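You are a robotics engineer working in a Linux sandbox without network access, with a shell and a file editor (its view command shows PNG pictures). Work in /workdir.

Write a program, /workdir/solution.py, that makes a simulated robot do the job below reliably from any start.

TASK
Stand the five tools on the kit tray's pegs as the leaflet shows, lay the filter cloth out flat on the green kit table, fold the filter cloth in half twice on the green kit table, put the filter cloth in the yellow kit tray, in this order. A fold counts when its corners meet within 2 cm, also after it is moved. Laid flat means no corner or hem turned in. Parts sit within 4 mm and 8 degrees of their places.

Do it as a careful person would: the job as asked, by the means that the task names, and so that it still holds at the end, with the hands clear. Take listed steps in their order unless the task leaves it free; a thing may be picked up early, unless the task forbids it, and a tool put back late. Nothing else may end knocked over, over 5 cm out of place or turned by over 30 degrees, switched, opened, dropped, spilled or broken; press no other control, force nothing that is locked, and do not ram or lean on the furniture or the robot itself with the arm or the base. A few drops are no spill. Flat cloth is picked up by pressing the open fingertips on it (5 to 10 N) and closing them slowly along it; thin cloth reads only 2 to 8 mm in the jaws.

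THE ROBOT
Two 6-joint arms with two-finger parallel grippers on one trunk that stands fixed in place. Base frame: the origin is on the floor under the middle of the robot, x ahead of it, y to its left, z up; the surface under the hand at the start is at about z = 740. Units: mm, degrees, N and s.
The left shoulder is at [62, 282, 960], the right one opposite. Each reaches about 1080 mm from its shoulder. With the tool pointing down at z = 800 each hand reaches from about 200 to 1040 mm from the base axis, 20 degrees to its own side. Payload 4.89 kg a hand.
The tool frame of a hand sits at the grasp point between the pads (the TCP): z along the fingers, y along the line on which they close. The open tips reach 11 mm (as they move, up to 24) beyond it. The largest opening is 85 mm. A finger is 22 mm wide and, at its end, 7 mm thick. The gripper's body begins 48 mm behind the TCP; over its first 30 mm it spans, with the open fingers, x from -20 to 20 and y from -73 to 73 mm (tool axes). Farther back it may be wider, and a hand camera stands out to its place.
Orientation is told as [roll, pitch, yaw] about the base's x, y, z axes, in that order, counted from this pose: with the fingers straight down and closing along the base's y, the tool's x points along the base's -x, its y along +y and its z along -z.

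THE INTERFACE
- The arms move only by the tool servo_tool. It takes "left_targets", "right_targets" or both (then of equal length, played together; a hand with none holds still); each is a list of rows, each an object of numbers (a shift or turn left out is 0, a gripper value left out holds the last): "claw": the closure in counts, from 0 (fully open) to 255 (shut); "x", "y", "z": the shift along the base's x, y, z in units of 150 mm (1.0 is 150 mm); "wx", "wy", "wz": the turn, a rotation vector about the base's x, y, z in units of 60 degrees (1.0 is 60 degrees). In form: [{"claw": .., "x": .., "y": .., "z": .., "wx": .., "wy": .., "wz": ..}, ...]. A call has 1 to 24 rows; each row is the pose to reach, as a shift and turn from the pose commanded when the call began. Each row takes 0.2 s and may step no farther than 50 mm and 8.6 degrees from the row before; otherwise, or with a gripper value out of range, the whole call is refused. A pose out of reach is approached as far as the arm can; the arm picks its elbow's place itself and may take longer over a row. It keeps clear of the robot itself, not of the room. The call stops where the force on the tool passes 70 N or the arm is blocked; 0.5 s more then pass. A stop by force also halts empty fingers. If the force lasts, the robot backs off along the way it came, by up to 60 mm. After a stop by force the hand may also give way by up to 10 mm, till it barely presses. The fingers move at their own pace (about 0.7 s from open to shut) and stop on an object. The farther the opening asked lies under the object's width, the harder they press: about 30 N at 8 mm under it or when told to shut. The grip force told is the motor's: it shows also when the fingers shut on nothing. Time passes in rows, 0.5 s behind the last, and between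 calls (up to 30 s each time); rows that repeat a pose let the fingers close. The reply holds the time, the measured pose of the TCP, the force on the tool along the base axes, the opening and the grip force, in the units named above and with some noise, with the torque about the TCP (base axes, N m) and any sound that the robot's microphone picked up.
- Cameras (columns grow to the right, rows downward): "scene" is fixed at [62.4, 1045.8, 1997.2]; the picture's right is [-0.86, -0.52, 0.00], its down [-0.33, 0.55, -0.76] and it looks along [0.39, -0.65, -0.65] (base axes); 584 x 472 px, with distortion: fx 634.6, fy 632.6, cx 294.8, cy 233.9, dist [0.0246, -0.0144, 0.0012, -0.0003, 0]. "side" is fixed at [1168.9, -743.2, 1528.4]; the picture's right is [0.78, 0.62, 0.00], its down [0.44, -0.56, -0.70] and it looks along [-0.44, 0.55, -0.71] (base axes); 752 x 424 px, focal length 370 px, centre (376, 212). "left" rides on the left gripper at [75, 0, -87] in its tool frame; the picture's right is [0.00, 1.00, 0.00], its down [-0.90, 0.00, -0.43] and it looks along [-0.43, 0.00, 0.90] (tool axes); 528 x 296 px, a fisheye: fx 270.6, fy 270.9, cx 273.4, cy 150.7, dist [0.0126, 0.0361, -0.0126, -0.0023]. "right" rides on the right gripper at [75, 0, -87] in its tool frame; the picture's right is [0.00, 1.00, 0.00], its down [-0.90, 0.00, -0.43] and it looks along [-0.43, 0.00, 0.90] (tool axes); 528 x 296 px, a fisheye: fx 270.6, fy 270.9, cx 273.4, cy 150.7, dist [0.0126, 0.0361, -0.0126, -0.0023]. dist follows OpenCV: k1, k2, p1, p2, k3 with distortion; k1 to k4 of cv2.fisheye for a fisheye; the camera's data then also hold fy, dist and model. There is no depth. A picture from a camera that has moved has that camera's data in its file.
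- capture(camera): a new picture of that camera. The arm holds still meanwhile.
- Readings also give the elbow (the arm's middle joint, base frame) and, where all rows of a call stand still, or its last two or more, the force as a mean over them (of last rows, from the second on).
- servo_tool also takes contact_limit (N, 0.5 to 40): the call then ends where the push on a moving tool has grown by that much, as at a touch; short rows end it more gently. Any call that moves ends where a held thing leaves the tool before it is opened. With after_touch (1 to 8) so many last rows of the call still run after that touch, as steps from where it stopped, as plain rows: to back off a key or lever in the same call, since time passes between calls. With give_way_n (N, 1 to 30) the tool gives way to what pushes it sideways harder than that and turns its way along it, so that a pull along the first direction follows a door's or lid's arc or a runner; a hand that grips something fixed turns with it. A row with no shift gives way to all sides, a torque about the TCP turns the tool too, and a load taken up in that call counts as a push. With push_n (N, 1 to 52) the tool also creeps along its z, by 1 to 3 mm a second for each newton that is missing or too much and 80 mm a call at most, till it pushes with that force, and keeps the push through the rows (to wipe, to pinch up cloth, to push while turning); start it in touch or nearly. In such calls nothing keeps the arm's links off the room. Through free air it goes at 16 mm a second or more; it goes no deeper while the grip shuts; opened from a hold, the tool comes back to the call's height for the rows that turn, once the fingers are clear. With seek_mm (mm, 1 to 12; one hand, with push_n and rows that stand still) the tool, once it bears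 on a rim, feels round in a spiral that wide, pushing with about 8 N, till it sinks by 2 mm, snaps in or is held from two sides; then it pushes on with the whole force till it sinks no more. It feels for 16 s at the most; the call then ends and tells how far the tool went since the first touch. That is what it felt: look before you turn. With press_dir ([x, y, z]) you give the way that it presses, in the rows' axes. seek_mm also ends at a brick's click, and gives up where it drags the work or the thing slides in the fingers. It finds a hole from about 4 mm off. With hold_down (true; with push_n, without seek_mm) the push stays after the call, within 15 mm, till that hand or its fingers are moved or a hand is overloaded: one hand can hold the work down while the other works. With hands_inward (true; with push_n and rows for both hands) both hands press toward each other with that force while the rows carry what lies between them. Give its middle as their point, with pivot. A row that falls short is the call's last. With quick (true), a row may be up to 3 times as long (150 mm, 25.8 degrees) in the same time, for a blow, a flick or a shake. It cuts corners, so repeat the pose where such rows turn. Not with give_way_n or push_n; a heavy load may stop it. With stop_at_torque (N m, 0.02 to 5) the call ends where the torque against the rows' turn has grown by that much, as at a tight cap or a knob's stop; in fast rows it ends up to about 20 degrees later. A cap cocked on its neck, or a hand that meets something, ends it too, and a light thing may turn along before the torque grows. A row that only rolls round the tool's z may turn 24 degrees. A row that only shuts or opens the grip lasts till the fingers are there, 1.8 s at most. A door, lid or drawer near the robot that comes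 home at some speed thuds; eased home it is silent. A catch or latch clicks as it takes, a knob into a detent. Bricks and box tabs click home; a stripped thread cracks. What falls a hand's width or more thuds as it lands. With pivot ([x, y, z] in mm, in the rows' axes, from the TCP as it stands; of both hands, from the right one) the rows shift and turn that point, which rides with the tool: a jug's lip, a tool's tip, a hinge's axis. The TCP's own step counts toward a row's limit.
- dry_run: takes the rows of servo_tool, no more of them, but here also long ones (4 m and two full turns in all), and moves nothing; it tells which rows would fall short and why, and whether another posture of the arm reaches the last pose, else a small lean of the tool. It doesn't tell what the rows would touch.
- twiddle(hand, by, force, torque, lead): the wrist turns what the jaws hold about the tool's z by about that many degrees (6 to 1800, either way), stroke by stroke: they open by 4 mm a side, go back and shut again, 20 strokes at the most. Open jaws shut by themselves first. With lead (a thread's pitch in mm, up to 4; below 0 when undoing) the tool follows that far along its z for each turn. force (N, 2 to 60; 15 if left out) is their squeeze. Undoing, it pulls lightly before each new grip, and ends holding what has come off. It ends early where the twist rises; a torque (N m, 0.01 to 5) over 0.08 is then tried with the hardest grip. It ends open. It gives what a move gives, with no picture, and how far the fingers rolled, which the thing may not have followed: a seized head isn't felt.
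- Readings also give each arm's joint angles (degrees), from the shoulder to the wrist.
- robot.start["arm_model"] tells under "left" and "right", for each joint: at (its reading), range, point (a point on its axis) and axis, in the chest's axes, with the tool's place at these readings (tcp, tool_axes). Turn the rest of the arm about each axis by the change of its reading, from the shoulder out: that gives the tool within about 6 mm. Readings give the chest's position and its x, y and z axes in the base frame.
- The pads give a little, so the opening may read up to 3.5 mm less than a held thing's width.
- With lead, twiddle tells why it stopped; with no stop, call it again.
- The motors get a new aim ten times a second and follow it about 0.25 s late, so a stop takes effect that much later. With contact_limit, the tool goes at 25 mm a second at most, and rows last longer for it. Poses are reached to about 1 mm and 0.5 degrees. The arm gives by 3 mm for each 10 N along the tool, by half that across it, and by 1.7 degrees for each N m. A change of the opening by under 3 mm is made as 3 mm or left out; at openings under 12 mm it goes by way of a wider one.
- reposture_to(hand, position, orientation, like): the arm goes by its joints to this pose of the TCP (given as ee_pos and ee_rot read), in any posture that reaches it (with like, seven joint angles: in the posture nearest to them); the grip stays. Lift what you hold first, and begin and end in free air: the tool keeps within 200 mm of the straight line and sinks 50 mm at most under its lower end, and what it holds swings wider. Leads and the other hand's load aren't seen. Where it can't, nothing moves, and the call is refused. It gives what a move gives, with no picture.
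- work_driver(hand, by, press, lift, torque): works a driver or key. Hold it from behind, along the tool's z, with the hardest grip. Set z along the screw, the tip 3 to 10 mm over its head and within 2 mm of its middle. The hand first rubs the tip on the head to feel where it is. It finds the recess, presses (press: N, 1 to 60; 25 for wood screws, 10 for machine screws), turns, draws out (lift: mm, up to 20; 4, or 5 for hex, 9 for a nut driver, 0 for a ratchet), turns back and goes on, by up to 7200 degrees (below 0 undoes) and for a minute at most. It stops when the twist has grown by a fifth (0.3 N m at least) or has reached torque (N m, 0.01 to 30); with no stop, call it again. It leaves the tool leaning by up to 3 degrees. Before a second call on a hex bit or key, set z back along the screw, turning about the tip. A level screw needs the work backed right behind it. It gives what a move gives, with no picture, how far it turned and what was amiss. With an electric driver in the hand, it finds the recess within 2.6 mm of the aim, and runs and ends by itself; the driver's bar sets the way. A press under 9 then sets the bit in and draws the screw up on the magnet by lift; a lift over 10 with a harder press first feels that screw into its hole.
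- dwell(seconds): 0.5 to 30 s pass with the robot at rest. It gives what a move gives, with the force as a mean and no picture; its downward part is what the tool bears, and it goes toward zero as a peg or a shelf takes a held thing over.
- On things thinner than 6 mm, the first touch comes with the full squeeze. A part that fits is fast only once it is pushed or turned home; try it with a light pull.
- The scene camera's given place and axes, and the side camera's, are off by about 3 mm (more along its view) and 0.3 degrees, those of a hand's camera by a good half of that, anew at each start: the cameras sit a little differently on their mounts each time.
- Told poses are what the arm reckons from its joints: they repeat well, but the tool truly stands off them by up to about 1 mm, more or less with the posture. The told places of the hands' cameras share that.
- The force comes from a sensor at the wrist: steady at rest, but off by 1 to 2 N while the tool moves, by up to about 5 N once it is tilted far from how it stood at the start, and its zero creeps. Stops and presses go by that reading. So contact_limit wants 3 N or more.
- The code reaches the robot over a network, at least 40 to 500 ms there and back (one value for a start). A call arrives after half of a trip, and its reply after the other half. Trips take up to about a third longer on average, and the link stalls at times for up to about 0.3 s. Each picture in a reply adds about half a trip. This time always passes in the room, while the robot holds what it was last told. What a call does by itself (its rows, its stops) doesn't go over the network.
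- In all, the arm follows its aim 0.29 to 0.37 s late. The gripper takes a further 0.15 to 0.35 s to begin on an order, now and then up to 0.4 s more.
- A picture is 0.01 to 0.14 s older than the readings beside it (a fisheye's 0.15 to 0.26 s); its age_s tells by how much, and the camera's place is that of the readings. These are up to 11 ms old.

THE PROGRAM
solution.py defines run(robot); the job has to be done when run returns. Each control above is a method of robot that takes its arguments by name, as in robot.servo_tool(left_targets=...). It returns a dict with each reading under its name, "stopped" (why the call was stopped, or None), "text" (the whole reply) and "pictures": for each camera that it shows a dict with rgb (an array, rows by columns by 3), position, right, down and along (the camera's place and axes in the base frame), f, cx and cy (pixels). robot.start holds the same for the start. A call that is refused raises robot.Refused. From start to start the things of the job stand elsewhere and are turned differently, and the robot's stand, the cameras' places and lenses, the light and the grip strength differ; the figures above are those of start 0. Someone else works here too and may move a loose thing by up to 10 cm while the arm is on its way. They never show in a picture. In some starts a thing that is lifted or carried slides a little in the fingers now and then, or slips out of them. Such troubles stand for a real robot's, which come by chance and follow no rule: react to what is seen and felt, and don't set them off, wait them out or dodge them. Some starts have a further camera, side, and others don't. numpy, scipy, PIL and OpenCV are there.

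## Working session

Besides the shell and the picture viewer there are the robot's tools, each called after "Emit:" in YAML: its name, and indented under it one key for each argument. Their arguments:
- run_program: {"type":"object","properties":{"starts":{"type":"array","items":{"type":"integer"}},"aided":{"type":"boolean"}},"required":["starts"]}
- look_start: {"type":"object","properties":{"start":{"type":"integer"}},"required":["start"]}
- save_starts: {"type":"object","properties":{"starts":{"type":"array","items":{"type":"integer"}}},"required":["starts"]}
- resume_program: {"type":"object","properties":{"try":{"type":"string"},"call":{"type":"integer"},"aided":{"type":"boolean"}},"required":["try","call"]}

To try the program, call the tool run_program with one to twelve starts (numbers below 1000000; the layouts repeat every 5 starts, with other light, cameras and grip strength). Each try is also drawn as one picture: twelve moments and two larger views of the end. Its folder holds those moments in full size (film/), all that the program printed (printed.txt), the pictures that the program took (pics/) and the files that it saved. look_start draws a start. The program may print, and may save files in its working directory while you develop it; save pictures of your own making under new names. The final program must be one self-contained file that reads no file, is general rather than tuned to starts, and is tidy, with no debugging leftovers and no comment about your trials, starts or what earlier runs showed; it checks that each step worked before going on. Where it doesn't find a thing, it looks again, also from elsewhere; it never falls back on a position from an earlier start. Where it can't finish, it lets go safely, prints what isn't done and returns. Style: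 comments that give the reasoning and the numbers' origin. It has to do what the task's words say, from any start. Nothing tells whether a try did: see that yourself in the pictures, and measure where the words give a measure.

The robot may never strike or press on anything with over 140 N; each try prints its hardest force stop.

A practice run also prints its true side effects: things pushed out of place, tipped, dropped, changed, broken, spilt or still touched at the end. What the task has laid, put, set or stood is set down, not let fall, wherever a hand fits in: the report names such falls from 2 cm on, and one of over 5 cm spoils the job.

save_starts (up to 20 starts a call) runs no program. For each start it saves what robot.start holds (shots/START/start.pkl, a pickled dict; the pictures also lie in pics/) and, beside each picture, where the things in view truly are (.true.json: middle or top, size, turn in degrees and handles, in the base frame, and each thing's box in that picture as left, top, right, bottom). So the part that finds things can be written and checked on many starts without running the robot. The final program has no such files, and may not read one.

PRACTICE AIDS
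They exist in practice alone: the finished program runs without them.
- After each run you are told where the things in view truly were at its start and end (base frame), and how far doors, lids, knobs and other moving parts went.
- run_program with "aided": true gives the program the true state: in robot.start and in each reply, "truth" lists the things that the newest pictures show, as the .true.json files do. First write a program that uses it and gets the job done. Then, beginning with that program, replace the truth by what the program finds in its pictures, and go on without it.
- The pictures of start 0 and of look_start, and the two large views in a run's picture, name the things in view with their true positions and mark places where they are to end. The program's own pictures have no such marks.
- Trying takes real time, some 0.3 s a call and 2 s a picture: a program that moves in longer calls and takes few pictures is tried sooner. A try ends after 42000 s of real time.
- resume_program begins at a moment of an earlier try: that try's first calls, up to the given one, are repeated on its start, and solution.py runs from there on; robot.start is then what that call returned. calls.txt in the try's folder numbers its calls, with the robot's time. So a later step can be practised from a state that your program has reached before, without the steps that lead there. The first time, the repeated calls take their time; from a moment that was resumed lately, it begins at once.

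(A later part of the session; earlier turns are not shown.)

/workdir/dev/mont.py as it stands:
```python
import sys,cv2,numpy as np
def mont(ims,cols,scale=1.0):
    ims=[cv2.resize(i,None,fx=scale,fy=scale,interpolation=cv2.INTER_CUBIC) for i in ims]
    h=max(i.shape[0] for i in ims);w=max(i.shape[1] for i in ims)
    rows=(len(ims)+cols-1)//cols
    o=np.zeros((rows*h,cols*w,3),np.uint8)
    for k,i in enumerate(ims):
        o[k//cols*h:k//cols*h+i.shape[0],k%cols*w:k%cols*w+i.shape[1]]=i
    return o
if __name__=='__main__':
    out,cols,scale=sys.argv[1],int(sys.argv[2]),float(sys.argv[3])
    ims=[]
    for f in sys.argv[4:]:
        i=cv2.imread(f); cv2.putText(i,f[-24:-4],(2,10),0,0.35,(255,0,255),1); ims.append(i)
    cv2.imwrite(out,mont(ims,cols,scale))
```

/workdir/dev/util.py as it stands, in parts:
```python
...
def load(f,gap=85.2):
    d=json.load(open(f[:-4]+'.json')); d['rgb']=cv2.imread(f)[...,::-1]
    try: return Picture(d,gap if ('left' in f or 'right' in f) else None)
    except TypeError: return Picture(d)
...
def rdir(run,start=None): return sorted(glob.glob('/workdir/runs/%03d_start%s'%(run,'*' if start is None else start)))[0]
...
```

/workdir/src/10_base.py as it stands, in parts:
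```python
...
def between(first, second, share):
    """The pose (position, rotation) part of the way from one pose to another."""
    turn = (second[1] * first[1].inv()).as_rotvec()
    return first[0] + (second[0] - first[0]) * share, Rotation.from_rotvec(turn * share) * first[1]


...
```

```bash
cd /workdir; cat src/40_tools.py; sed -n 120,230p src/20_vision.py
```

```text
# --------------------------------------------------------------------------
# The tools.  Only the right hand reaches the pegs, so the left one sets
# down within its reach those that stand too far to the left.
# --------------------------------------------------------------------------
# A tool may slide down in the fingers by about this much and still be held.
SAG = 15.0
# A fallen tool is taken by its socket this far from its foot.
SOCKET = 21.0
# Both hands reach this spot, and it is well away from the table's edge.
MEETING = np.array([780.0, -70.0])


class ToolWork:
    def __init__(self, bench):
        self.bench = bench
        self.rig = bench.rig
        self.held = None

    def wanted_yaw(self, tool):
        """The leaflet's view from above has the crevice tool's slot along the row, the upholstery tool's across."""
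        return self.bench.tray.place[2] + (0.0 if tool.name == "upholstery tool" else 90.0)

    def grip_for(self, hand, tool):
        """The hand's rotation for the best grip on a standing tool; None if it can't reach or has no room.

        A flat tool is taken by its faces, which sets its yaw exactly.  A far one is reached by leaning
        the hand about the line on which the fingers close, which leaves the pads upright.
        """
        pos = above(tool.place, tool.grip_height + self.bench.floor(tool.place))
        over = pos + (tool.height - tool.grip_height + 34) * UP
        way = self.bench.low_way(tool.place, MEETING, tool)
        farthest = above(max(way, key=lambda spot: dist(spot, arm_base(hand)[:2])), tool.grip_height + 20)
        yaws = outward(hand, pos) + np.arange(-90, 91, 15) if tool.round else tool.place[2] + np.array([0, 180])
        others = self.bench.obstacles(but=tool)
        grips = []
        for yaw, lean in itertools.product(yaws, range(0, 31, 5)):
            rot = facing(yaw, lean)
            if reach_margin(hand, over, rot) < 8 or reach_margin(hand, farthest, rot) < 16:
                continue
            room = clearance(others, *hand_spheres(pos, rot, tool.grip_width + 22))
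            if room > (3 if hand == "right" and tool.place[1] > 0 else -3):
                # A leaning hand is wider, which on the way may force the tool up over its neighbours.
                room = min(room, *(clearance(others, *hand_spheres(above(spot, tool.grip_height + 14), rot, tool.grip_width))
                                   for spot in way[:12]))
                grips.append((min(room, 14.0) - 0.2 * lean - 0.03 * abs(wrap(yaw - self.wanted_yaw(tool))), rot))
        return max(grips, key=lambda grip: grip[0], default=(0, None))[1]

    def free_spot(self, tool, near):
        """A bare place on the table that both hands reach."""
        spots = np.array([(x, y) for x in range(700, 820, 20) for y in range(-180, 61, 20)], float)
        spots = np.array([s for s in spots if all(reach_margin(h, above(s, 190), facing(0)) > 10 for h in HANDS)])
        return spots[np.argmax(np.minimum(self.bench.room(spots, but=tool), 120) - 0.05 * np.linalg.norm(spots - near, axis=1))]

    def holds(self, hand, tool):
        return abs(self.rig.gap(hand) - tool.grip_width) < 0.4 * tool.grip_width and self.rig.squeeze(hand) > 1

    def pick(self, hand, tool):
        """Take a standing tool and lift it clear."""
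        rig, bench = self.rig, self.bench
        floor = bench.floor(tool.place)
        for _ in range(3):
            rot = self.grip_for(hand, tool)
            if rot is None:
                raise Beyond(f"the {tool.name} is out of the {hand} hand's reach")
            # From just over the tool it is seen once more, as it may have been moved meanwhile.
            bench.travel_alone(hand, above(tool.place[:2] - 70 * tool_axes(rot)[:2, 2], floor + tool.height + 32), rot)
            if bench.on_peg(tool):
                # There its neighbours crowd the picture, and the peg tells its place better.
                tool.place[:2] = bench.peg(tool)
                break
            views = [rig.picture(hand)]
            place = tool.fit(views, tool.place, floor=floor)
            if tool.match(views, tool.solid(place, floor)) < 0.5:
                raise Trouble(f"the {tool.name} is no longer where it was")
            moved, tool.place = dist(place[:2], tool.place[:2]), place
            if moved < 10:
                break
        if not tool.round:
            rot = yawed(wrap(tool.place[2] - yaw_of(rot), 180)) * rot
        rig.move(hand, above(tool.place, floor + tool.height + 28), rot, gap=tool.grip_width + 22)
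        if rig.move(hand, above(tool.place, floor + tool.grip_height), contact_limit=TOUCH):
            raise Trouble(f"the fingers touched something on the way down to the {tool.name}")
        rig.jaws({hand: 0.0})
        if not self.holds(hand, tool):
            raise Trouble(f"the fingers missed the {tool.name}")
        self.held = hand

    def foot_in_hand(self, hand, tool, picture):
        """By how much the foot of a held tool has slid along the pads, as a shift on the table."""
        pos, turned = self.rig.pos(hand), yawed(yaw_of(self.rig.rot(hand)))

        def solid(seat):
            rings = tool.rings @ Rotation.from_euler("y", seat[1], degrees=True).as_matrix().T
            return pos + (rings + [seat[0], 0, -tool.grip_height]) @ turned.as_matrix().T
        seat = climb(lambda s: class_counts(*silhouette(picture, solid(s))) @ tool.weights, [0, 0], [4, 4], 5)
        print(tool.name, "seat", seat, tool.match([picture], solid(seat)))  # DBG
        if abs(seat[1]) > 12 or abs(seat[0]) > 7:
            raise Trouble(f"the {tool.name} hangs askew in the {hand} hand")
        # The picture tells the shift to about 1.5 mm, so a lesser one is no news.
        return turned.apply([seat[0] * (abs(seat[0]) > 2.5), 0, 0])[:2]

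    def carry(self, hand, tool, spots, yaw, last=0.0, least=6.0):
        """Take the held tool to some spots in turn and bring the hand to a yaw.

        It goes slowly, with its foot as low as clears everything, so that it is left standing if it slips.
        """
        rig = self.rig
        start, rot = rig.aim[hand]
        obstacles = self.bench.obstacles(but=tool)
        spots = np.vstack([self.bench.low_way(start, spots[0], tool), *spots[1:]])
        # The hand turns where there is most room.
        shares = np.r_[0.0, np.clip(self.bench.room(spots[1:], but=tool), 15, 100).cumsum()]
        rots = [yawed(wrap(yaw - yaw_of(rot)) * share / shares[-1]) * rot for share in shares]

        def lowest(spot, rot):
            for foot in np.arange(least, 160.0, 6.0) + self.bench.floor(spot):
                load = tool.solid(np.r_[spot, yaw_of(rot)], foot)[:, ::2].reshape(-1, 3)
                load = np.vstack([load, (load[:12] + above(spot, foot)) / 2])
                hand_room = clearance(obstacles, *hand_spheres(above(spot, foot + tool.grip_height), rot, rig.gap(hand)))
                if min(clearance(obstacles, load - SAG * UP, 0.0), hand_room) > 4:
                    break
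            return foot
        feet = np.array([lowest(spot, rot) for spot, rot in zip(spots, rots)])
        halfway = [lowest(spot, rot) for spot, rot in zip((spots[1:] + spots[:-1]) / 2, rots)]
        feet = np.max([feet, [0.0, *halfway], [*halfway, 0.0], [0.0] * len(halfway) + [last]], axis=0)
        # It climbs by 45 degrees at most, as the arm rounds off sharper corners.
        feet = (feet - 24.0 * np.abs(np.subtract.outer(range(len(feet)), range(len(feet))))).max(axis=1)
        way = [(above(spot, foot + tool.grip_height), rot) for spot, foot, rot in zip(spots, feet, rots)]
        stopped = rig.follow({hand: [(pos, within_reach(hand, pos, rot)) for pos, rot in way]}, speed=70)
        if stopped or not self.holds(hand, tool):
            raise Trouble(stopped or f"the {tool.name} has left the {hand} hand")

    def let_go(self, hand, tool):
        """Open by a little only, as neighbours may stand close, and rise clear of the tool."""
        self.held = None
        self.rig.jaws({hand: min(max(self.rig.gap(hand), tool.grip_width) + 10, MAX_GAP)})
        pos = self.rig.aim[hand][0] + (tool.height - tool.grip_height + 45) * UP
        self.rig.move(hand, pos, within_reach(hand, pos, self.rig.aim[hand][1]), speed=150)

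    def set_down(self, hand, tool, spot, yaw, **how):
        self.carry(hand, tool, [spot], yaw, **how)
        self.rig.move(hand, above(spot, tool.grip_height - 8), speed=25, contact_limit=TOUCH)
        self.let_go(hand, tool)
        tool.place = np.r_[spot, yaw]

    def pass_over(self, tool):
        """The left hand stands the tool within the right one's reach."""
        self.pick("left", tool)
        yaw = yaw_of(self.rig.aim["left"][1])
        if tool_axes(self.rig.aim["left"][1])[2, 2] < -0.99 and not tool.round:
            yaw += wrap(self.wanted_yaw(tool) - yaw, 180)
        self.set_down("left", tool, self.free_spot(tool, MEETING), yaw)

    def put_on_peg(self, tool):
        rig, bench = self.rig, self.bench
        self.pick("right", tool)
        yaw, peg = self.wanted_yaw(tool), bench.peg(tool)
        ahead = heading(bench.tray.place[2])
        # With the peg off to one side of the fingers, one picture shows both it and the held tool.
        spots = [peg - 75 * ahead] if tool.name != "upholstery tool" else [peg - 85 * ahead + 10 * left_of(ahead),
                                                                           peg - 85 * ahead - 30 * left_of(ahead),
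                                                                           peg - 65 * left_of(ahead)]
        spots[-1] = spots[-1] + 25 * heading(yaw)
        self.carry("right", tool, spots, yaw, last=TRAY_WALL + SAG + 5)
        if tool.soft:
            self.ease_grip(tool)
        picture = rig.picture("right")
        aim = peg - self.foot_in_hand("right", tool, picture)
        found = find_peg(picture, peg)
        print(tool.name, "peg", None if found is None else found - peg)  # DBG
        if found is None or dist(found, peg) > 3:
            bench.gauged = False
            raise Trouble("the peg is no longer where it was")
        self.feel_onto_peg(tool, aim)
        doubtful = tool.soft or rig.pos("right")[2] > TABLE_Z + TRAY_FLOOR + tool.grip_height + 2
        self.let_go("right", tool)
        tool.place = np.r_[peg, yaw]
        if doubtful:
            self.press_home(tool)

    def ease_grip(self, tool):
        """The full squeeze presses a rubber socket oval, too narrow for its peg.  So the tool is rested on the
        tray's floor while the jaws open to a grip of some 3 N, which is steady only when it is reached from inside.
        """
        rig, spot = self.rig, self.rig.aim["right"][0]
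        rig.move("right", above(spot, tool.grip_height - 2), speed=25, contact_limit=TOUCH)
        rig.jaws({"right": tool.grip_width - 2.7})
        if rig.move("right", above(spot, tool.grip_height + TRAY_WALL + 6), speed=70) or not self.holds("right", tool):
            raise Trouble(f"the {tool.name} has left the right hand")

    def right_up(self, tool):
        """Close the fingers about the mouth of a tool that is cocked on its peg, across the row and then along it."""
        rig, width = self.rig, 2 * tool.rings[-1, :, 1].max()
        for turn in (-90, 0):
            pos, rot = tips_at(above(tool.place, TRAY_FLOOR + tool.height + 1), facing(tool.place[2] + turn), width)
            rig.follow({"right": [(pos + 30 * UP, rig.aim["right"][1]), (pos + 30 * UP, rot)]}, gap=width + 40)
            rig.move("right", pos, speed=25, contact_limit=TOUCH)
            rig.jaws({"right": width})
            rig.jaws({"right": width + 10})

    def press_home(self, tool):
        """Push a tool down on its peg with the fingertips, which also tells whether it is seated."""
        rig = self.rig
        gap = max(2 * tool.rings[-1, :, 1].max() - 16, 0.0)
        seated, rot = tips_at(above(tool.place, TRAY_FLOOR + tool.height), facing(tool.place[2]), gap)
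        # A tight socket takes about 20 N, and snaps down only after the press has stopped.
        for force in (10, 22, 30, 30):
            rig.move("right", seated + (PEG_TOP + 3) * UP, rot)
            rig.jaws({"right": gap})
            rig.move("right", seated - 7 * UP, speed=20, contact_limit=force)
            proud = rig.pos("right")[2] - seated[2]
            print("proud", force, proud)  # DBG
            rig.shift("right", 25 * UP)
            if proud < -5:
                raise Trouble(f"the {tool.name} has fallen off its peg")
            if proud < 3:
                return
            if tool.soft:
                self.right_up(tool)
        raise Trouble(f"the {tool.name} sticks on its peg")

    def feel_onto_peg(self, tool, aim):
        """Lower the held tool over its peg, which it fits to little more than 1 mm.

        The tray is loose and would follow a rubbing search.  So if the socket's rim lands on the peg, the
        tool is lifted and put down again a little aside, first along the pads, which don't centre it.
        """
        rig = self.rig
        hover, rot = rig.aim["right"][0][2] - TABLE_Z, rig.aim["right"][1]
        for aside in [(0, 0), (1.6, 0), (-1.6, 0), (0.8, 1.4), (-0.8, -1.4), (0.8, -1.4), (-0.8, 1.4), (3.2, 0), (-3.2, 0)]:
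            spot = from_frame(np.r_[aim, yaw_of(rot)], aside)
            stopped = rig.follow({"right": [(above(rig.aim["right"][0], hover), rot), (above(spot, hover), rot)]}, speed=130)
            if stopped and dist(rig.pos("right")[:2], spot) > 5:
                raise Trouble(stopped)
            rig.aim["right"] = (rig.pos("right"), rot)
            rig.move("right", above(spot, tool.grip_height - 4), speed=20, contact_limit=TOUCH)
            if not (tool.soft or self.holds("right", tool)):
                raise Trouble(f"the {tool.name} has left the right hand")
            hover = rig.pos("right")[2] - TABLE_Z + 3
            print("tap", aside, hover - 3 - tool.grip_height)  # DBG
            # A rubber socket that has begun to go on rubs or wedges, and would not come up again.
            if PEG_TOP + tool.grip_height + 3 - hover > (1.5 if tool.soft else 5):
                if tool.soft:
                    rig.move("right", above(spot, tool.grip_height + TRAY_FLOOR), speed=20, contact_limit=2 * TOUCH)
                return
        raise Trouble(f"the {tool.name} does not go onto its peg")

    # ---- a tool that has fallen over ----

    def plan_raising(self, tool):
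        """The hand, its opening and its waypoints from a grip on a fallen tool to where it sets that down.

        The hand leans toward the tool's mouth, so that a quarter turn stands the tool up and leaves the hand
        leaning the other way.  Where no arm can do that, the tool is first laid down at a better place; for that
        it may also be taken near its mouth, if its socket has rolled up against something.
        """
        rot, foot = resting(tool.rings, tool.place)
        axis, floor = rot[:, 2], self.bench.floor(tool.place)
        across = unit(np.cross(UP, axis))
        obstacles = self.bench.obstacles(but=tool)
        table = [((self.bench.front + 400, 0, 0), np.array([400.0, 1000.0]), 0.0)]
        spot = self.free_spot(tool, (730, -110))
        raised = Rotation.from_rotvec(-across * np.arccos(axis[2]))
        plans = []
        for at, hand, lean, side, roll in itertools.product((SOCKET, 0.55 * tool.height, tool.height - 11), HANDS,
                                                            (45, 35, 25, 0, -25, -45), (1, -1), (0, 15, -15, 30, -30)):
            held = foot + at * axis + floor * UP
            gap = 17 + np.interp(at, tool.rings[:, 0, 2], np.ptp(tool.rings @ (across @ rot), axis=1))
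            along = Rotation.from_rotvec(across * (90 + lean), degrees=True).apply(axis)
            axes = np.array([np.cross(side * across, along), side * across, along]).T
            grip = Rotation.from_rotvec(axis * roll, degrees=True) * Rotation.from_matrix(axes @ TOOL_AXES)
            # The tool's axis lies 9 mm up the pads, or as far as the table lets the tips go down.
            pos = held - 14 * tool_axes(grip)[:, 2]
            short = max(tips_at(above(pos, floor + 1), grip, gap / 2)[0][2] - pos[2], 0.0) / -tool_axes(grip)[2, 2]
            pos -= short * tool_axes(grip)[:, 2]
            lifted = pos + 60 * UP
            room = min(clearance(obstacles, *hand_spheres(p, grip, gap)) for p in (pos, pos + 30 * UP))
            if short > 7 or room < -4 or min(reach_margin(hand, p, grip) for p in (pos, lifted)) < 4:
                continue
            for upright, yaw, high in itertools.product((True, False), range(-180, 180, 20), (0, 130)):
                turn = yawed(yaw) * (raised if upright else Rotation.identity())
                if (lean < 25 or roll or at != SOCKET) if upright else abs(wrap(bearing(axis) + yaw - 180)) > 100:
                    continue
                end = above(spot, SOCKET if upright else held[2] - floor - TABLE_Z) + turn.apply(pos - held)
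                cost = (300 * (not upright) + abs(lean - 45 * upright) + 3 * abs(roll) + 0.2 * abs(yaw) - 10 * min(room, 6)
                        + 0.1 * np.degrees(grip.magnitude()) + high + 0.5 * at)
                plans.append((cost, hand, gap, [(pos, grip), (lifted + high * UP, grip),
                                                (np.r_[end[:2], lifted[2] + high], turn * grip), (end, turn * grip)]))
        for _, hand, gap, way in sorted(plans, key=lambda plan: plan[0]):
            load = way[0][1].inv().apply(foot + floor * UP + np.outer([0.2, 0.55, 0.9], tool.height * axis) - way[0][0])
            if reach_margin(hand, *way[-1]) > 4 and all(
                    reach_margin(hand, pos, rot) > 4 and clearance(obstacles + table, *hand_spheres(pos, rot, gap - 4)) > 0
                    and clearance(obstacles, pos + rot.apply(load), 20.0) > 5 for pos, rot in poses_along([way[1], *way[2:]])):
                return hand, gap, way
        raise Beyond(f"the fallen {tool.name} is out of reach")

    def look_closely(self, tool):
        """Place a tool anew by three views from close by, which tell best whether it stands or lies."""
        middle = from_frame(tool.place, [0.4 * tool.height * (len(tool.place) > 3), 0])
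        hand = min(HANDS, key=lambda h: dist(middle, arm_base(h)[:2]))
        views = []
        for aside in ((-20, -80), (70, 0), (-20, 80)):
            pos = above(middle + aside, 180)
            self.bench.travel_alone(hand, pos, within_reach(hand, pos, facing(0)))
            views.append(self.rig.picture(hand))
        tool.place = None
        tool.place = self.bench.find_tool(tool, views)

    def raise_fallen(self, tool):
        rig, bench = self.rig, self.bench
        hand, gap, (grip, lifted, over, end) = self.plan_raising(tool)
        bench.travel_alone(hand, *lifted, gap=gap)
        rig.move(hand, grip[0] + 32 * UP)
        if rig.move(hand, *grip, contact_limit=TOUCH) and dist(rig.pos(hand), grip[0]) > 6:
            raise Trouble(f"the fingers touched something on the way down to the fallen {tool.name}")
        rig.jaws({hand: 0.0})
        if rig.gap(hand) < 5:
            raise Trouble(f"the fingers missed the fallen {tool.name}")
        stopped = rig.follow({hand: [lifted, over, (end[0] + 18 * UP, end[1])]}, speed=140)
        if stopped:
            raise Trouble(stopped)
        rig.move(hand, end[0] - 12 * UP, speed=25, contact_limit=TOUCH)
        self.withdraw(hand, gap + 6)
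        bench.survey(1)

    def withdraw(self, hand, gap):
        """Open the fingers, draw them back along their length and rise."""
        self.rig.jaws({hand: min(gap, MAX_GAP)})
        pos, rot = self.rig.aim[hand]
        back = pos - 50 * tool_axes(rot)[:, 2] + 10 * UP
        self.rig.follow({hand: [(p, within_reach(hand, p, rot)) for p, _ in
                                poses_along([(pos, rot), (back, rot), (above(back, max(back[2] - TABLE_Z, 170)), rot)])]})

    # ---- the whole step ----

    def misplaced(self):
        """Look at the row from two sides; gives the tools that are not seen on their pegs as wanted."""
        bench, views = self.bench, []
        for aside in (-60, 60):
            pos = above(from_frame(bench.tray.place, (75, aside)), 200)
            bench.travel_alone("right", pos, within_reach("right", pos, facing(bench.tray.place[2])))
            views.append(self.rig.picture("right"))
        wanted = np.array([np.r_[bench.peg(tool), self.wanted_yaw(tool)] for tool in bench.tools])
        places = np.array([tool.fit(views, guess, step=4.0, floor=TRAY_FLOOR) for tool, guess in zip(bench.tools, wanted)])
        # What all tools are off by in common is the tray's shift, or the camera's.
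        offs = places - wanted - np.median(places - wanted, axis=0)
        print("offs", offs.round(1).tolist(), [round(t.match(views, t.solid(p, TRAY_FLOOR)), 2) for t, p in zip(bench.tools, places)])  # DBG
        return [tool for tool, place, off in zip(bench.tools, places, offs)
                if tool.match(views, tool.solid(place, TRAY_FLOOR)) < 0.35 or np.hypot(*off[:2]) > 6 or abs(off[2]) > 9]

    def recover(self, tool):
        """Set down what a hand still holds, to take it anew; else free the hands and look at everything."""
        rig, hand = self.rig, self.held
        if hand is not None and self.holds(hand, tool):
            return self.set_down(hand, tool, self.free_spot(tool, MEETING), yaw_of(rig.aim[hand][1]), least=SAG + 7)
        self.held = None
        for hand in HANDS:
            if rig.pos(hand)[2] < TABLE_Z + 160:
                self.withdraw(hand, rig.gap(hand) + 12)
        self.bench.survey()

    def stand(self, tool):
        """Work on a tool until it is on its peg, or can't be found or reached."""
        troubled, in_vain = False, 0
        for _ in range(24):
            try:
                if troubled:
                    self.recover(tool)
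                if tool.place is None:
                    self.bench.survey(len(LOOKOUTS))
                if tool.place is not None and (troubled or len(tool.place) > 3) and not self.bench.on_peg(tool):
                    self.look_closely(tool)
                troubled = False
                if tool.place is None:
                    raise Beyond(f"the {tool.name} is not in sight")
                if not self.bench.gauged:
                    self.bench.gauge_tray()
                if len(tool.place) > 3:
                    self.raise_fallen(tool)
                elif self.grip_for("right", tool) is None:
                    self.pass_over(tool)
                else:
                    return self.put_on_peg(tool)
            except Trouble as trouble:
                print(f"{tool.name}: {trouble}")
                troubled = True
                in_vain += isinstance(trouble, Beyond)
                if in_vain == 2:
                    break
        self.recover(tool)

    def stand_all(self):
        """Stand the tools on their pegs in the leaflet's order; gives those with which that failed."""
        todo = self.bench.tools
        for again in (False, True):
            if again:
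                self.bench.survey()
            for tool in todo:
                self.stand(tool)
            todo = self.misplaced()
            if not todo:
                break
        return todo


def silhouette(picture, rings):
    """A solid's outline, filled, at twice the picture's resolution, and the colour classes there."""
    pixels = picture.project(rings)
    size = picture.classes.shape[::-1]
    low = np.clip(np.floor(pixels.min(axis=(0, 1))).astype(int) - 6, 0, np.subtract(size, 1))
    high = np.clip(np.ceil(pixels.max(axis=(0, 1))).astype(int) + 7, low + 1, size)
    classes = cv2.resize(picture.classes[low[1]:high[1], low[0]:high[0]], None, fx=2, fy=2,
                         interpolation=cv2.INTER_NEAREST)
    mask = np.zeros_like(classes)
    fine = np.round(((pixels - low) * 2 + 0.5) * 8).astype(np.int32)
    for i in range(len(fine) - 1):
        cv2.fillConvexPoly(mask, cv2.convexHull(fine[i:i + 2].reshape(-1, 2)), 1, shift=3)
    return mask, classes


def class_counts(mask, classes):
    return cv2.calcHist([classes], [0], mask, [8], [0, 8]).ravel()


def climb(score, start, steps, rounds):
    """Maximise by trying steps along each axis, halving them each round."""
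    best = np.array(start, float)
    value = score(best)
    for scale in 0.5 ** np.arange(rounds):
        for _ in range(8):
            before = value
            for step in np.diag(steps)[np.flatnonzero(steps)] * scale:
                for trial in (best + step, best - step):
                    trial_value = score(trial)
                    if trial_value > value:
                        best, value = trial, trial_value
                        break
            if value == before:
                break
    return best


class Thing:
    """A rigid thing that is known by its shape and its colours."""

    def __init__(self, name, rings, colours, marks):
        self.name = name
        self.rings = rings
        self.height = rings[-1, 0, 2]
        self.half = rings.max(axis=(0, 1))[:2]
        self.round = abs(rings[-1, :, 0].max() - rings[-1, :, 1].max()) < 1
        self.colours = list(colours)
        # Marks: (colours, least share of the outline that they fill).
        self.marks = marks
        self.weights = np.full(8, -0.5)
        self.weights[[HIDDEN, GREEN]] = 0.0, -1.0
        self.weights[self.colours] = 1.0
        self.place = None

    def solid(self, place, floor=0.0):
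        rot, foot = resting(self.rings, place)
        return self.rings @ rot.T + foot + floor * UP

    def fit(self, pictures, place, step=8.0, rounds=6, floor=0.0):
        """The place nearby at which the outline covers most of the thing's colours and least else."""
        def score(trial):
            solid = self.solid(trial, floor)
            return sum(class_counts(*silhouette(picture, solid)) @ self.weights for picture in pictures)
        spin = 0.0 if self.round else min(3.0, 60.0 / self.half.max())
        steps = [1.0, 1.0, spin] if len(place) == 3 else [1.0, 1.0, 1.0, 0.5, spin, 0.5 * (len(pictures) > 1)]
        return climb(score, place, step * np.array(steps), rounds)

    def match(self, pictures, solid, marks=()):
        """Near 1 where the thing's colours fill this solid's outlines and end there; 0 or less if not."""
        inside, around = np.zeros(8), np.zeros(8)
        for picture in pictures:
            mask, classes = silhouette(picture, solid)
            inside += class_counts(mask, classes)
            around += class_counts(cv2.dilate(mask, np.ones((19, 19))) - cv2.dilate(mask, np.ones((7, 7))), classes)
        inside[HIDDEN] = around[HIDDEN] = 0.0
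        if inside.sum() < 800 or any(inside[colours].sum() < share * inside.sum() for colours, share in marks):
            return 0.0
        return inside[self.colours].sum() / inside.sum() - around[self.colours].sum() / max(around.sum(), 1.0)


class Tool(Thing):
    """A tool, with the height at which it is gripped and its width there."""

    def __init__(self, name, levels, colours, marks, grip_height, grip_width, soft=False):
        # All tools begin with the same socket, 37 mm wide and 32 mm high.
        levels = [level if len(level) == 4 else (*level, level[1], level[1]) for level in [(0, 18.6), (32, 18.3), *levels]]
        super().__init__(name, loft(*levels), colours, marks)
        self.grip_height = grip_height
        self.grip_width = grip_width
        self.soft = soft


def make_tools():
    """The tools in the leaflet's order, which is also that of their pegs from left to right.

    The shapes are measured from side views; a flat mouth lies along the tool's own x.
    """
    return [
        Tool("crevice tool", [(57, 16.8, 5, 5), (135, 14.8, 4.6, 4.5)], [DARK], [([DARK], 0.7)], 108, 14),
        Tool("blower cone", [(78, 7.2), (104, 4.8)], [ORANGE], [([ORANGE], 0.6)], 100, 15),
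        Tool("dusting brush", [(52, 25), (76, 27.3)], [DARK, BEIGE], [([DARK], 0.15), ([BEIGE], 0.15)], 70, 54),
        Tool("stepped adaptor", [(34, 16), (50, 15.7), (52, 13.5), (66, 13.2), (68, 11), (82, 10.8)],
             [BLUE, DARK], [([BLUE], 0.55)], 60, 34, soft=True),
        Tool("upholstery tool", [(52, 23, 13, 10), (74, 32, 8.5, 4)], [GREY, ORANGE, DARK],
             [([GREY, ORANGE], 0.35), ([GREY], 0.15)], 78, 29),
    ]
```

Emit:
run_program:
  starts: [34]

```text
start 34: the program ran to its end; ended at 2309 s after 1167 calls; force stops 0; side effects: wk cloth on the floor; picture: runs/093_start34/film.png
truly, at the start (base frame, mm): crevice tool middle [817.0, 353.0, 807.0], turned -112.0 degrees; blower cone middle [734.0, 161.0, 792.0], turned -83.0 degrees; dusting brush middle [802.0, 238.0, 778.0], turned -73.0 degrees; stepped adaptor middle [644.0, 212.0, 781.0], turned -99.0 degrees; upholstery tool middle [746.0, 78.0, 777.0], turned -112.0 degrees; filter cloth middle [935.0, 259.0, 762.0], its own corners [[880.0, 209.0, 741.0], [946.0, 144.0, 741.0], [991.0, 259.0, 791.0], [870.0, 377.0, 748.0]], 20% lying open; green kit table top [965.0, -100.0, 740.0], turned -90.0 degrees; yellow kit tray top [762.0, -425.0, 744.0], turned -90.0 degrees; kit tray middle [805.0, -425.0, 755.0], turned -90.0 degrees
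truly, at the end (base frame, mm): crevice tool middle [918.0, -324.0, 811.0], turned -90.0 degrees; blower cone middle [918.0, -368.0, 796.0], turned -47.0 degrees; dusting brush middle [919.0, -422.0, 782.0], turned -54.0 degrees; stepped adaptor middle [918.0, -477.0, 785.0], turned -89.0 degrees; upholstery tool middle [918.0, -522.0, 781.0], turned -88.0 degrees; filter cloth middle [594.0, -31.0, 13.0], its own corners [[634.0, 108.0, 29.0], [624.0, -180.0, 1.0], [647.0, -145.0, 2.0], [592.0, 115.0, 1.0]], 25% lying open; green kit table top [965.0, -100.0, 740.0], turned -90.0 degrees; yellow kit tray top [763.0, -424.0, 744.0], turned -90.0 degrees; kit tray middle [805.0, -424.0, 755.0], turned -90.0 degrees
t
filter cloth: the cloth is not in sight
filter cloth: the cloth is not in sight
filter cloth: the cloth is not in sight
filter cloth: the cloth is not in sight
filter cloth: the cloth is not in sight
filter cloth: the cloth is not in sight
filter cloth: the cloth is not in sight
filter cloth: the cloth is not in sight
filter cloth: the cloth is not in sight
filter cloth: the cloth is not in sight
filter cloth: the cloth is not in sight
filter cloth: the cloth is not in sight
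filter cloth: the cloth is not in sight
filter cloth: the cloth is not in sight
filter cloth: the cloth is not in sight
filter cloth: the cloth is not in sight
filter cloth: the cloth is not in sight
filter cloth: the cloth is not in sight
filter cloth: the cloth is not in sight
filter cloth: the cloth is not in sight
filter cloth: the cloth is not in sight
filter cloth: the cloth is not in sight
filter cloth: the cloth is not in sight
filter cloth: the cloth is not in sight
filter cloth: the cloth is not in sight
filter cloth: the cloth is not in sight
filter cloth: the cloth is not in sight
filter cloth: the cloth is not in sight
filter cloth: the cloth is not in sight
filter cloth: the cloth is not in sight
filter cloth: the cloth is not in sight
filter cloth: the cloth is not in sight
filter cloth: the cloth is not in sight
filter cloth: the cloth is not in sight
filter cloth: the cloth is not in sight
filter cloth: the cloth is not in sight
filter cloth: the cloth is not in sight
filter cloth: the cloth is not in sight
filter cloth: the cloth is not in sight
filter cloth: the cloth is not in sight
filter cloth: the cloth is not in sight
filter cloth: the cloth is not in sight
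filter cloth: the cloth is not in sight
filter cloth: the cloth is not in sight
filter cloth: the cloth is not in sight
filter cloth: the cloth is not in sight
filter cloth: the cloth is not in sight
filter cloth: the cloth is not in sight
filter cloth: the cloth is not in sight
filter cloth: the cloth is not in sight
filter cloth: the cloth is not in sight
filter cloth: the cloth is not in sight
filter cloth: the cloth is not in sight
filter cloth: the cloth is not in sight
filter cloth: the cloth is not in sight
filter cloth: the cloth is not in sight
filter cloth: the cloth is not in sight
filter cloth: the cloth is not in sight
filter cloth: the cloth is not in sight
filter cloth: the cloth is not in sight
filter cloth: the cloth is not in sight
not done: the filter cloth is not seen folded in the tray
```

View /workdir/runs/093_start34/film.png

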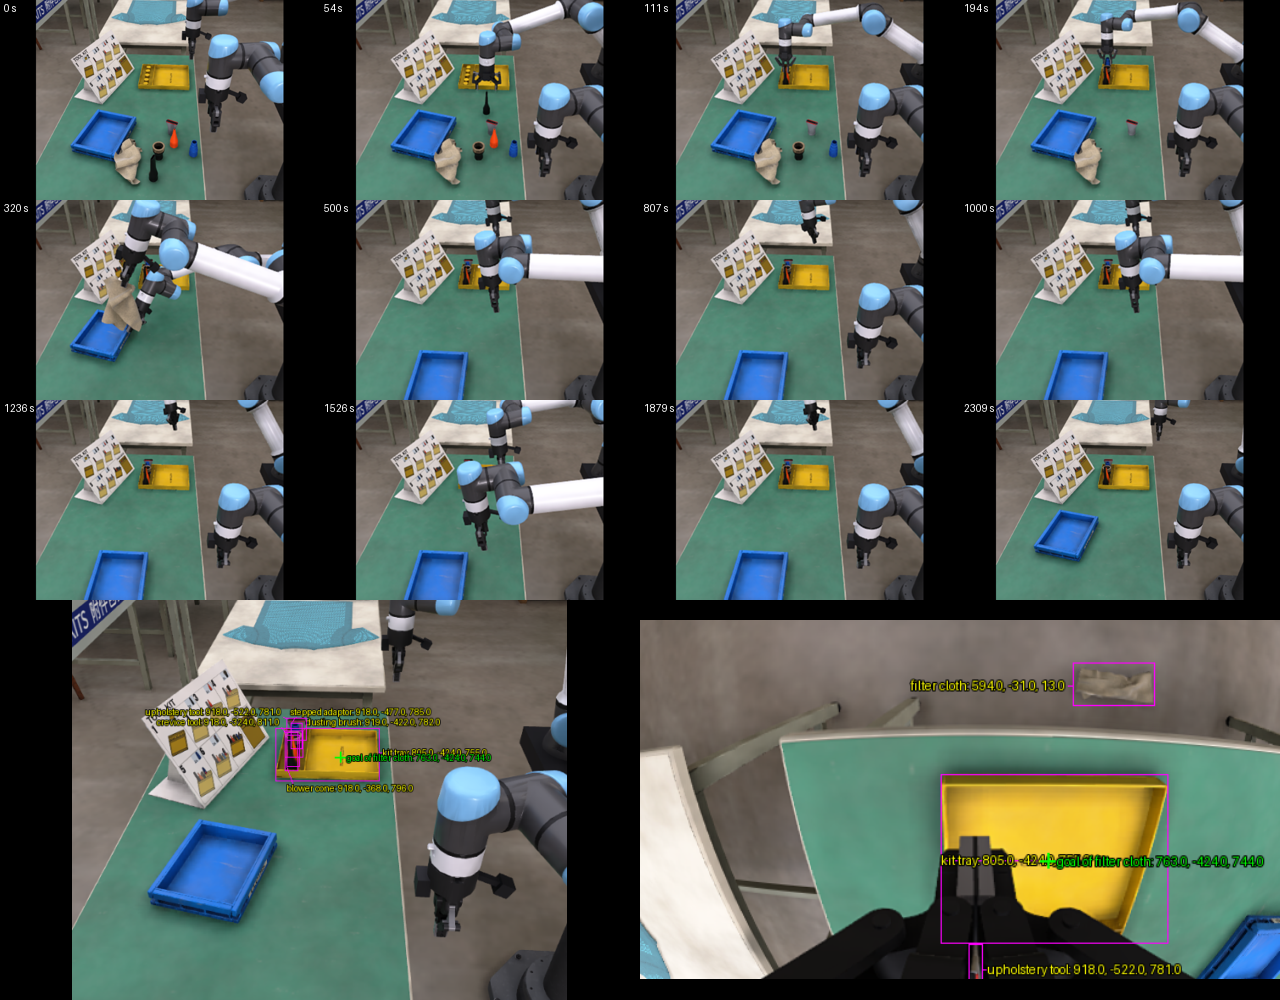

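```bash
cd /workdir; ls runs/093_start34 runs/093_start34/film; ls runs/093_start34/pics | head -150 | tr '\n' ' '; uniq -c runs/093_start34/printed.txt | head -20; sed -n 1,5p runs/093_start34/calls.txt | cut -c1-300; cat dev/seq.py dev/show.py dev/util.py
```

```text
runs/093_start34:
calls.txt
film
film.png
pics
printed.txt
solution.py

runs/093_start34/film:
00_0s.png
01_54s.png
02_111s.png
03_194s.png
04_320s.png
05_500s.png
06_807s.png
07_1000s.png
08_1236s.png
09_1526s.png
10_1879s.png
11_2309s.png
000_left.json 000_left.png 000_right.json 000_right.png 000_scene.json 000_scene.png 000_side.json 000_side.png 002_left.json 002_left.png 003_right.json 003_right.png 006_left.json 006_left.png 007_right.json 007_right.png 010_right.json 010_right.png 012_right.json 012_right.png 015_right.json 015_right.png 017_left.json 017_left.png 032_right.json 032_right.png 040_right.json 040_right.png 048_right.json 048_right.png 058_right.json 058_right.png 066_right.json 066_right.png 075_right.json 075_right.png 083_right.json 083_right.png 096_right.json 096_right.png 1000_right.json 1000_right.png 1003_right.json 1003_right.png 1005_left.json 1005_left.png 1006_right.json 1006_right.png 1008_left.json 1008_left.png 1009_right.json 1009_right.png 1011_right.json 1011_right.png 1013_right.json 1013_right.png 1015_left.json 1015_left.png 1016_right.json 1016_right.png 1018_left.json 1018_left.png 1019_right.json 1019_right.png 1021_right.json 1021_right.png 1023_right.json 1023_right.png 1025_left.json 1025_left.png 1026_right.json 1026_right.png 1028_left.json 1028_left.png 1029_right.json 1029_right.png 1031_right.json 1031_right.png 1033_right.json 1033_right.png 1035_left.json 1035_left.png 1036_right.json 1036_right.png 1038_left.json 1038_left.png 1039_right.json 1039_right.png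 1041_right.json 1041_right.png 1043_right.json 1043_right.png 1045_left.json 1045_left.png 1046_right.json 1046_right.png 1048_left.json 1048_left.png 1049_right.json 1049_right.png 1051_right.json 1051_right.png 1053_right.json 1053_right.png 1055_left.json 1055_left.png 1056_right.json 1056_right.png 1059_left.json 1059_left.png 1060_right.json 1060_right.png 1062_right.json 1062_right.png 1064_right.json 1064_right.png 1066_left.json 1066_left.png 1067_right.json 1067_right.png 1069_left.json 1069_left.png 1070_right.json 1070_right.png 1072_right.json 1072_right.png 1074_right.json 1074_right.png 1076_left.json 1076_left.png 1077_right.json 1077_right.png 1079_left.json 1079_left.png 1080_right.json 1080_right.png 1082_right.json 1082_right.png 1084_right.json 1084_right.png 1086_left.json 1086_left.png 1087_right.json 1087_right.png 1089_left.json 1089_left.png 1090_right.json 1090_right.png 1092_right.json 1092_right.png      97 filter cloth: the cloth is not in sight
      1 not done: the filter cloth is not seen folded in the tray
1 2.2 s servo_tool
2 2.8 s capture
3 3.6 s capture
4 6.6 s servo_tool
5 7.2 s capture
from util import *
import re
# seq.py run start [first last]: top-down composites of overviews with the plans
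run,st=int(sys.argv[1]),sys.argv[2]; lo,hi=(int(sys.argv[3]),int(sys.argv[4])) if len(sys.argv)>3 else (0,999)
S=shots(run,st); log=open(rdir(run,st)+'/log.txt').read().split('\n')
G=np.stack(np.meshgrid(np.arange(560,1060,1.5),np.arange(-320,260,1.5),indexing='ij'),-1)
def px(p): return (int((260-p[1])/1.5),int((1060-p[0])/1.5))
ims=[]
for i,l in enumerate(log):
    if l.startswith('# folds'):
        k=int(re.search(r'PIC (\d+)',[x for x in log[:i] if 'PIC' in x and 'overview' in x][-1]).group(1))
        if not lo<=k<=hi: continue
        a,b=S[k-1],S[k]
        A,B=[p.sample(np.clip(p.tint,0,255).astype(np.uint8),level(G,1),smooth=True).astype(float) for p in (a,b)]
        wa,wb=[(p.sample(p.classes,level(G,1))!=HIDDEN)*(1e-3+(np.linalg.norm(G-p.origin[:2],axis=-1)<np.linalg.norm(G-q.origin[:2],axis=-1))) for p,q in ((a,b),(b,a))]
        im=(A*wa[...,None]+B*wb[...,None])/(wa+wb+1e-9)[...,None]
        g=im.mean(-1); cl=(im[...,0]>im[...,1]*0.95)&(im[...,2]>0.5*im[...,1])&(g>100); m=np.median(g[cl]) if cl.any() else 200
        im[cl]=np.clip((g[cl]-m)*3+190,0,255)[:,None]
        im=np.ascontiguousarray(im[::-1,::-1,::-1].astype(np.uint8))
        nxt=[x for x in log[i+1:i+40]]; nxt=nxt[:next((j for j,x in enumerate(nxt) if x.startswith('# folds')),len(nxt))]
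        txt=str(k)
        for x in nxt:
            if 'pinch<take_corners' in x or 'press<pinch' in x:
                for h,p in re.findall(r'([LR]) \[([-\d.,]+)\]',x): cv2.circle(im,px(list(map(float,p.split(',')))),5,(0,0,255) if h=='L' else (255,0,0),2)
            if x.startswith('# plans') and len(x)>10: txt+=' '+x.split(')')[0].split('],')[-1]
            if x.startswith(('# draw','# wipe','# heap','# filter')): txt+=' '+x[2:7 if x[2]!='f' else 32].replace('filter cloth:','!')
        cv2.putText(im,txt,(2,14),0,0.45,(255,255,255),1); ims.append(im)
cv2.imwrite('/workdir/tmp/a.png',mont(ims,5))
from util import *
# show.py run start idxlist [cols] [width]
run=int(sys.argv[1]) if sys.argv[1]!='last' else int(sorted(glob.glob('/workdir/runs/*'))[-1].split('/')[-1][:3])
a=sys.argv[2:]+[None]*5
S=shots(run,None if a[0] in(None,'-') else a[0]); cols,w=int(a[2] or 3),int(a[3] or 440)
idx=range(len(S)) if a[1] in(None,'-') else [i for t in a[1].split(',') for i in (range(int(t.split(':')[0]),min(len(S),int(t.split(':')[1])+1)) if ':' in t else [int(t)])]
ims=[]
for k in idx:
    i=cv2.imread(S.files[k]); s=min(w/i.shape[1],w*0.565/i.shape[0]); i=cv2.resize(i,None,fx=s,fy=s,interpolation=cv2.INTER_AREA if s<1 else cv2.INTER_CUBIC)
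    cv2.putText(i,'%d %s %s'%(k,S.meta[k]['cam'],S.meta[k]['where']),(2,12),0,0.45,(255,0,255),1); ims.append(i)
cv2.imwrite('/workdir/tmp/a.png',mont(ims,cols))
import sys,glob,json,os,cv2,numpy as np
sys.path.insert(0,'/workdir/dev')
from mont import mont
def lib():
    g={}
    exec(compile(''.join(open(f).read() for f in sorted(glob.glob('/workdir/src/*.py'))),'lib','exec'),g); return g
globals().update({k:v for k,v in lib().items() if k[0]!='_'})
def rundir(n): return glob.glob('/workdir/runs/%03d_*'%n)[0]
def load(f,gap=85.2):
    d=json.load(open(f[:-4]+'.json')); d['rgb']=cv2.imread(f)[...,::-1]
    try: return Picture(d,gap if ('left' in f or 'right' in f) else None)
    except TypeError: return Picture(d)
def pic(run,n,gap=85.2): return load(glob.glob(rundir(run)+'/pics/%03d_*.png'%n)[0],gap)
import pickle
def rdir(run,start=None): return sorted(glob.glob('/workdir/runs/%03d_start%s'%(run,'*' if start is None else start)))[0]
class shots:
    def __init__(s,run,start=None):
        d=rdir(run,start); s.meta=pickle.load(open(d+'/meta.pkl','rb'))
        s.files=sorted(glob.glob(d+'/pics/*.png'),key=lambda f:int(os.path.basename(f).split('_')[0]))[-len(s.meta):]
    def __len__(s): return len(s.meta)
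    def __getitem__(s,i):
        m=s.meta[i]; f=s.files[i]; d=json.load(open(f[:-4]+'.json')); d['rgb']=cv2.imread(f)[...,::-1]
        p=Picture(d,m['gap'] if m['gap'] is not None else 85,m['mount'] if m['mount'] is not None else np.zeros(6)); p.meta=m; return p
PAL=np.array([[255,0,255],[0,140,0],[255,0,0],[0,100,255],[0,255,255],[0,0,0],[128,128,128],[200,230,255]],np.uint8)
def bgr(p): return p.rgb[...,::-1].copy()
def draw(p,solid,im=None,s=1):
    im=cv2.resize(bgr(p),None,fx=s,fy=s,interpolation=cv2.INTER_CUBIC) if im is None else im
    for r in p.project(solid): cv2.polylines(im,[np.round((r+0.5)*s-0.5).astype(np.int32)],True,(0,255,255))
    return im
np.set_printoptions(precision=1,suppress=True,linewidth=200)
```

```bash
cd /workdir; sed -n 140,235p runs/093_start34/calls.txt | tr '\n' ';'; echo; cat > dev/raw.py <<'E'
from util import *
# raw.py run start lo hi [cols width]: pictures by call number
a=sys.argv[1:]+[None]*3; d=rdir(int(a[0]),a[1]); lo,hi=int(a[2]),int(a[3]); cols,w=int(a[4] or 3),int(a[5] or 440)
ims=[]
for f in sorted(glob.glob(d+'/pics/*.png'),key=lambda f:int(os.path.basename(f).split('_')[0])):
    n=int(os.path.basename(f).split('_')[0])
    if lo<=n<=hi:
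        i=cv2.imread(f); s=w/i.shape[1]; i=cv2.resize(i,None,fx=s,fy=s,interpolation=cv2.INTER_AREA if s<1 else cv2.INTER_CUBIC)
        cv2.putText(i,os.path.basename(f)[:-4]+' '+str(np.round(json.load(open(f[:-4]+'.json'))['position']).astype(int).tolist()),(2,12),0,0.45,(255,0,255),1); ims.append(i)
cv2.imwrite('/workdir/tmp/a.png',mont(ims,cols))
E
cd dev; python3 raw.py 93 34 150 215 4 380
```

```text
140 363.6 s capture;141 365.6 s servo_tool;142 366.2 s capture;143 369.6 s servo_tool;144 370.2 s capture;145 373.1 s servo_tool;146 373.6 s capture;147 379.1 s servo_tool;148 379.7 s capture;149 380.5 s capture;150 382.9 s servo_tool;151 387.4 s servo_tool;152 389.9 s servo_tool;153 395.9 s servo_tool;154 399.6 s servo_tool;155 403.2 s servo_tool;156 406.3 s servo_tool;157 410.4 s servo_tool;158 412.9 s servo_tool;159 421.5 s servo_tool;160 422.9 s servo_tool;161 426.9 s servo_tool;162 429.2 s servo_tool;163 429.7 s capture;164 433.5 s servo_tool;165 434.0 s capture;166 439.2 s servo_tool;167 442.1 s servo_tool;168 443.6 s servo_tool;169 447.1 s servo_tool;170 449.9 s servo_tool;171 450.4 s capture;172 453.4 s servo_tool;173 454.0 s capture;174 462.2 s servo_tool;175 462.7 s capture;176 463.5 s capture;177 465.9 s servo_tool;178 469.7 s servo_tool;179 473.0 s servo_tool;180 477.4 s servo_tool;181 479.8 s servo_tool;182 484.0 s servo_tool;183 485.5 s servo_tool;184 489.0 s servo_tool;185 491.9 s servo_tool;186 492.5 s capture;187 495.4 s servo_tool;188 496.1 s capture;189 499.9 s servo_tool;190 500.5 s capture;191 501.4 s capture;192 505.1 s servo_tool;193 505.7 s capture;194 506.4 s capture;195 511.1 s servo_tool;196 511.7 s capture;197 515.6 s servo_tool;198 516.3 s capture;199 520.1 s servo_tool;200 520.7 s capture;201 521.5 s capture;202 525.2 s servo_tool;203 525.8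 s capture;204 526.5 s capture;205 531.3 s servo_tool;206 531.9 s capture;207 535.6 s servo_tool;208 536.2 s capture;209 539.2 s servo_tool;210 539.8 s capture;211 540.6 s capture;212 543.6 s servo_tool;213 544.2 s capture;214 545.0 s capture;215 549.6 s servo_tool;216 550.2 s capture;217 553.2 s servo_tool;218 553.8 s capture;219 556.7 s servo_tool;220 557.2 s capture;221 558.0 s capture;222 561.7 s servo_tool;223 562.2 s capture;224 563.1 s capture;225 567.8 s servo_tool;226 568.5 s capture;227 571.5 s servo_tool;228 572.1 s capture;229 575.0 s servo_tool;230 575.6 s capture;231 576.4 s capture;232 580.2 s servo_tool;233 580.8 s capture;234 581.6 s capture;235 586.4 s servo_tool;
```

View /workdir/tmp/a.png

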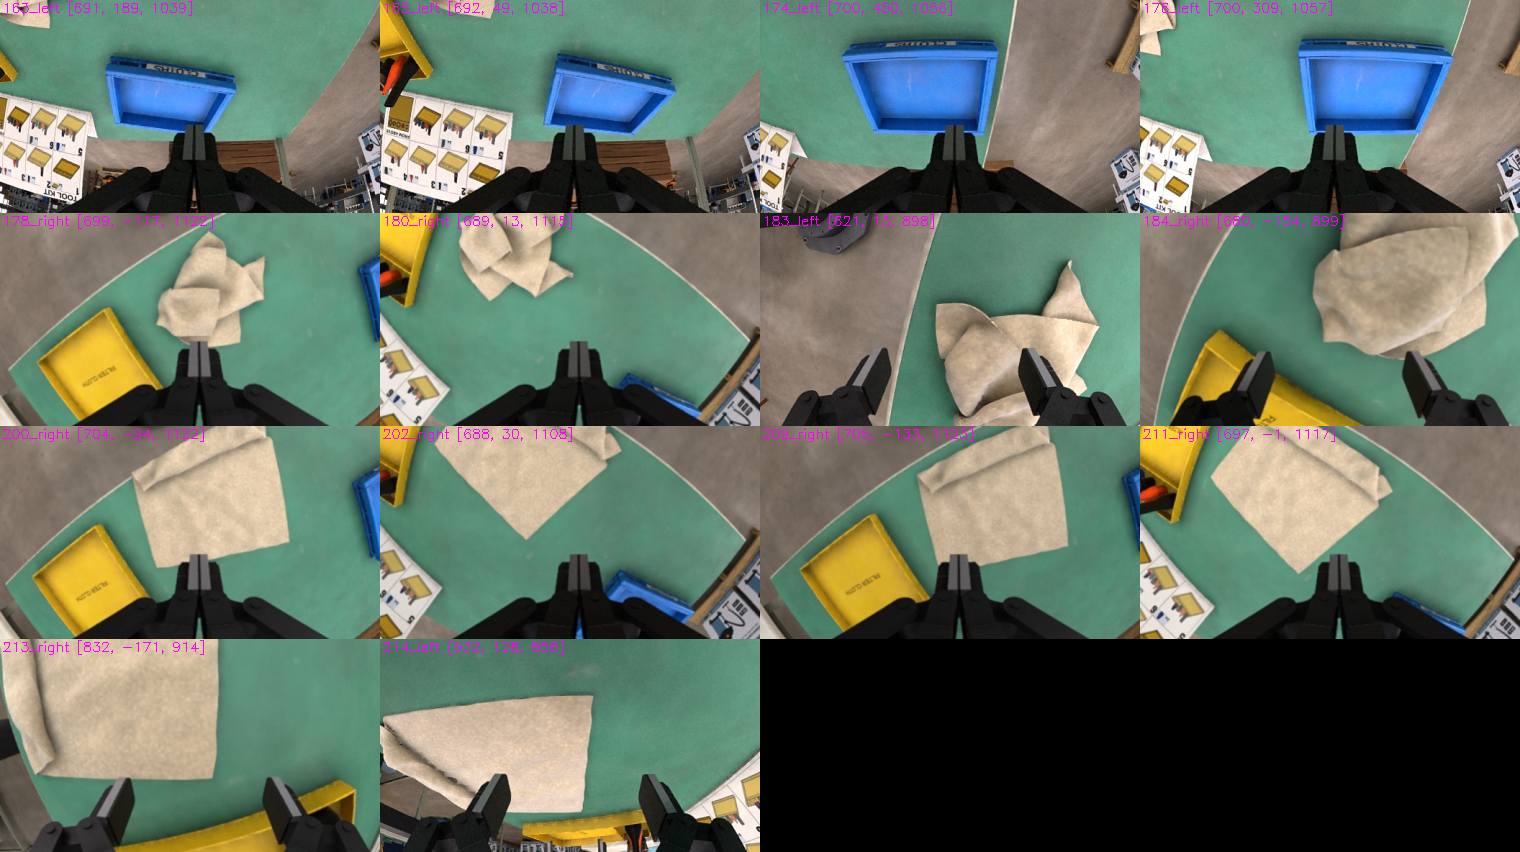

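```bash
cd /workdir/dev; python3 raw.py 93 34 213 250 4 380; cat ../runs/093_start34/pics/213_right.json | head -c 900
```

```text
{"position": [832.2, -171.3, 914.2], "right": [0.9499, -0.3128, -0.0045], "down": [-0.303, -0.9234, 0.2358], "along": [-0.0778, -0.2226, -0.9718], "f": 270.6, "cx": 273.4, "cy": 150.7, "fy": 270.9, "dist": [0.0126, 0.0361, -0.0126, -0.0023], "model": "fisheye", "age_s": 0.173}
```

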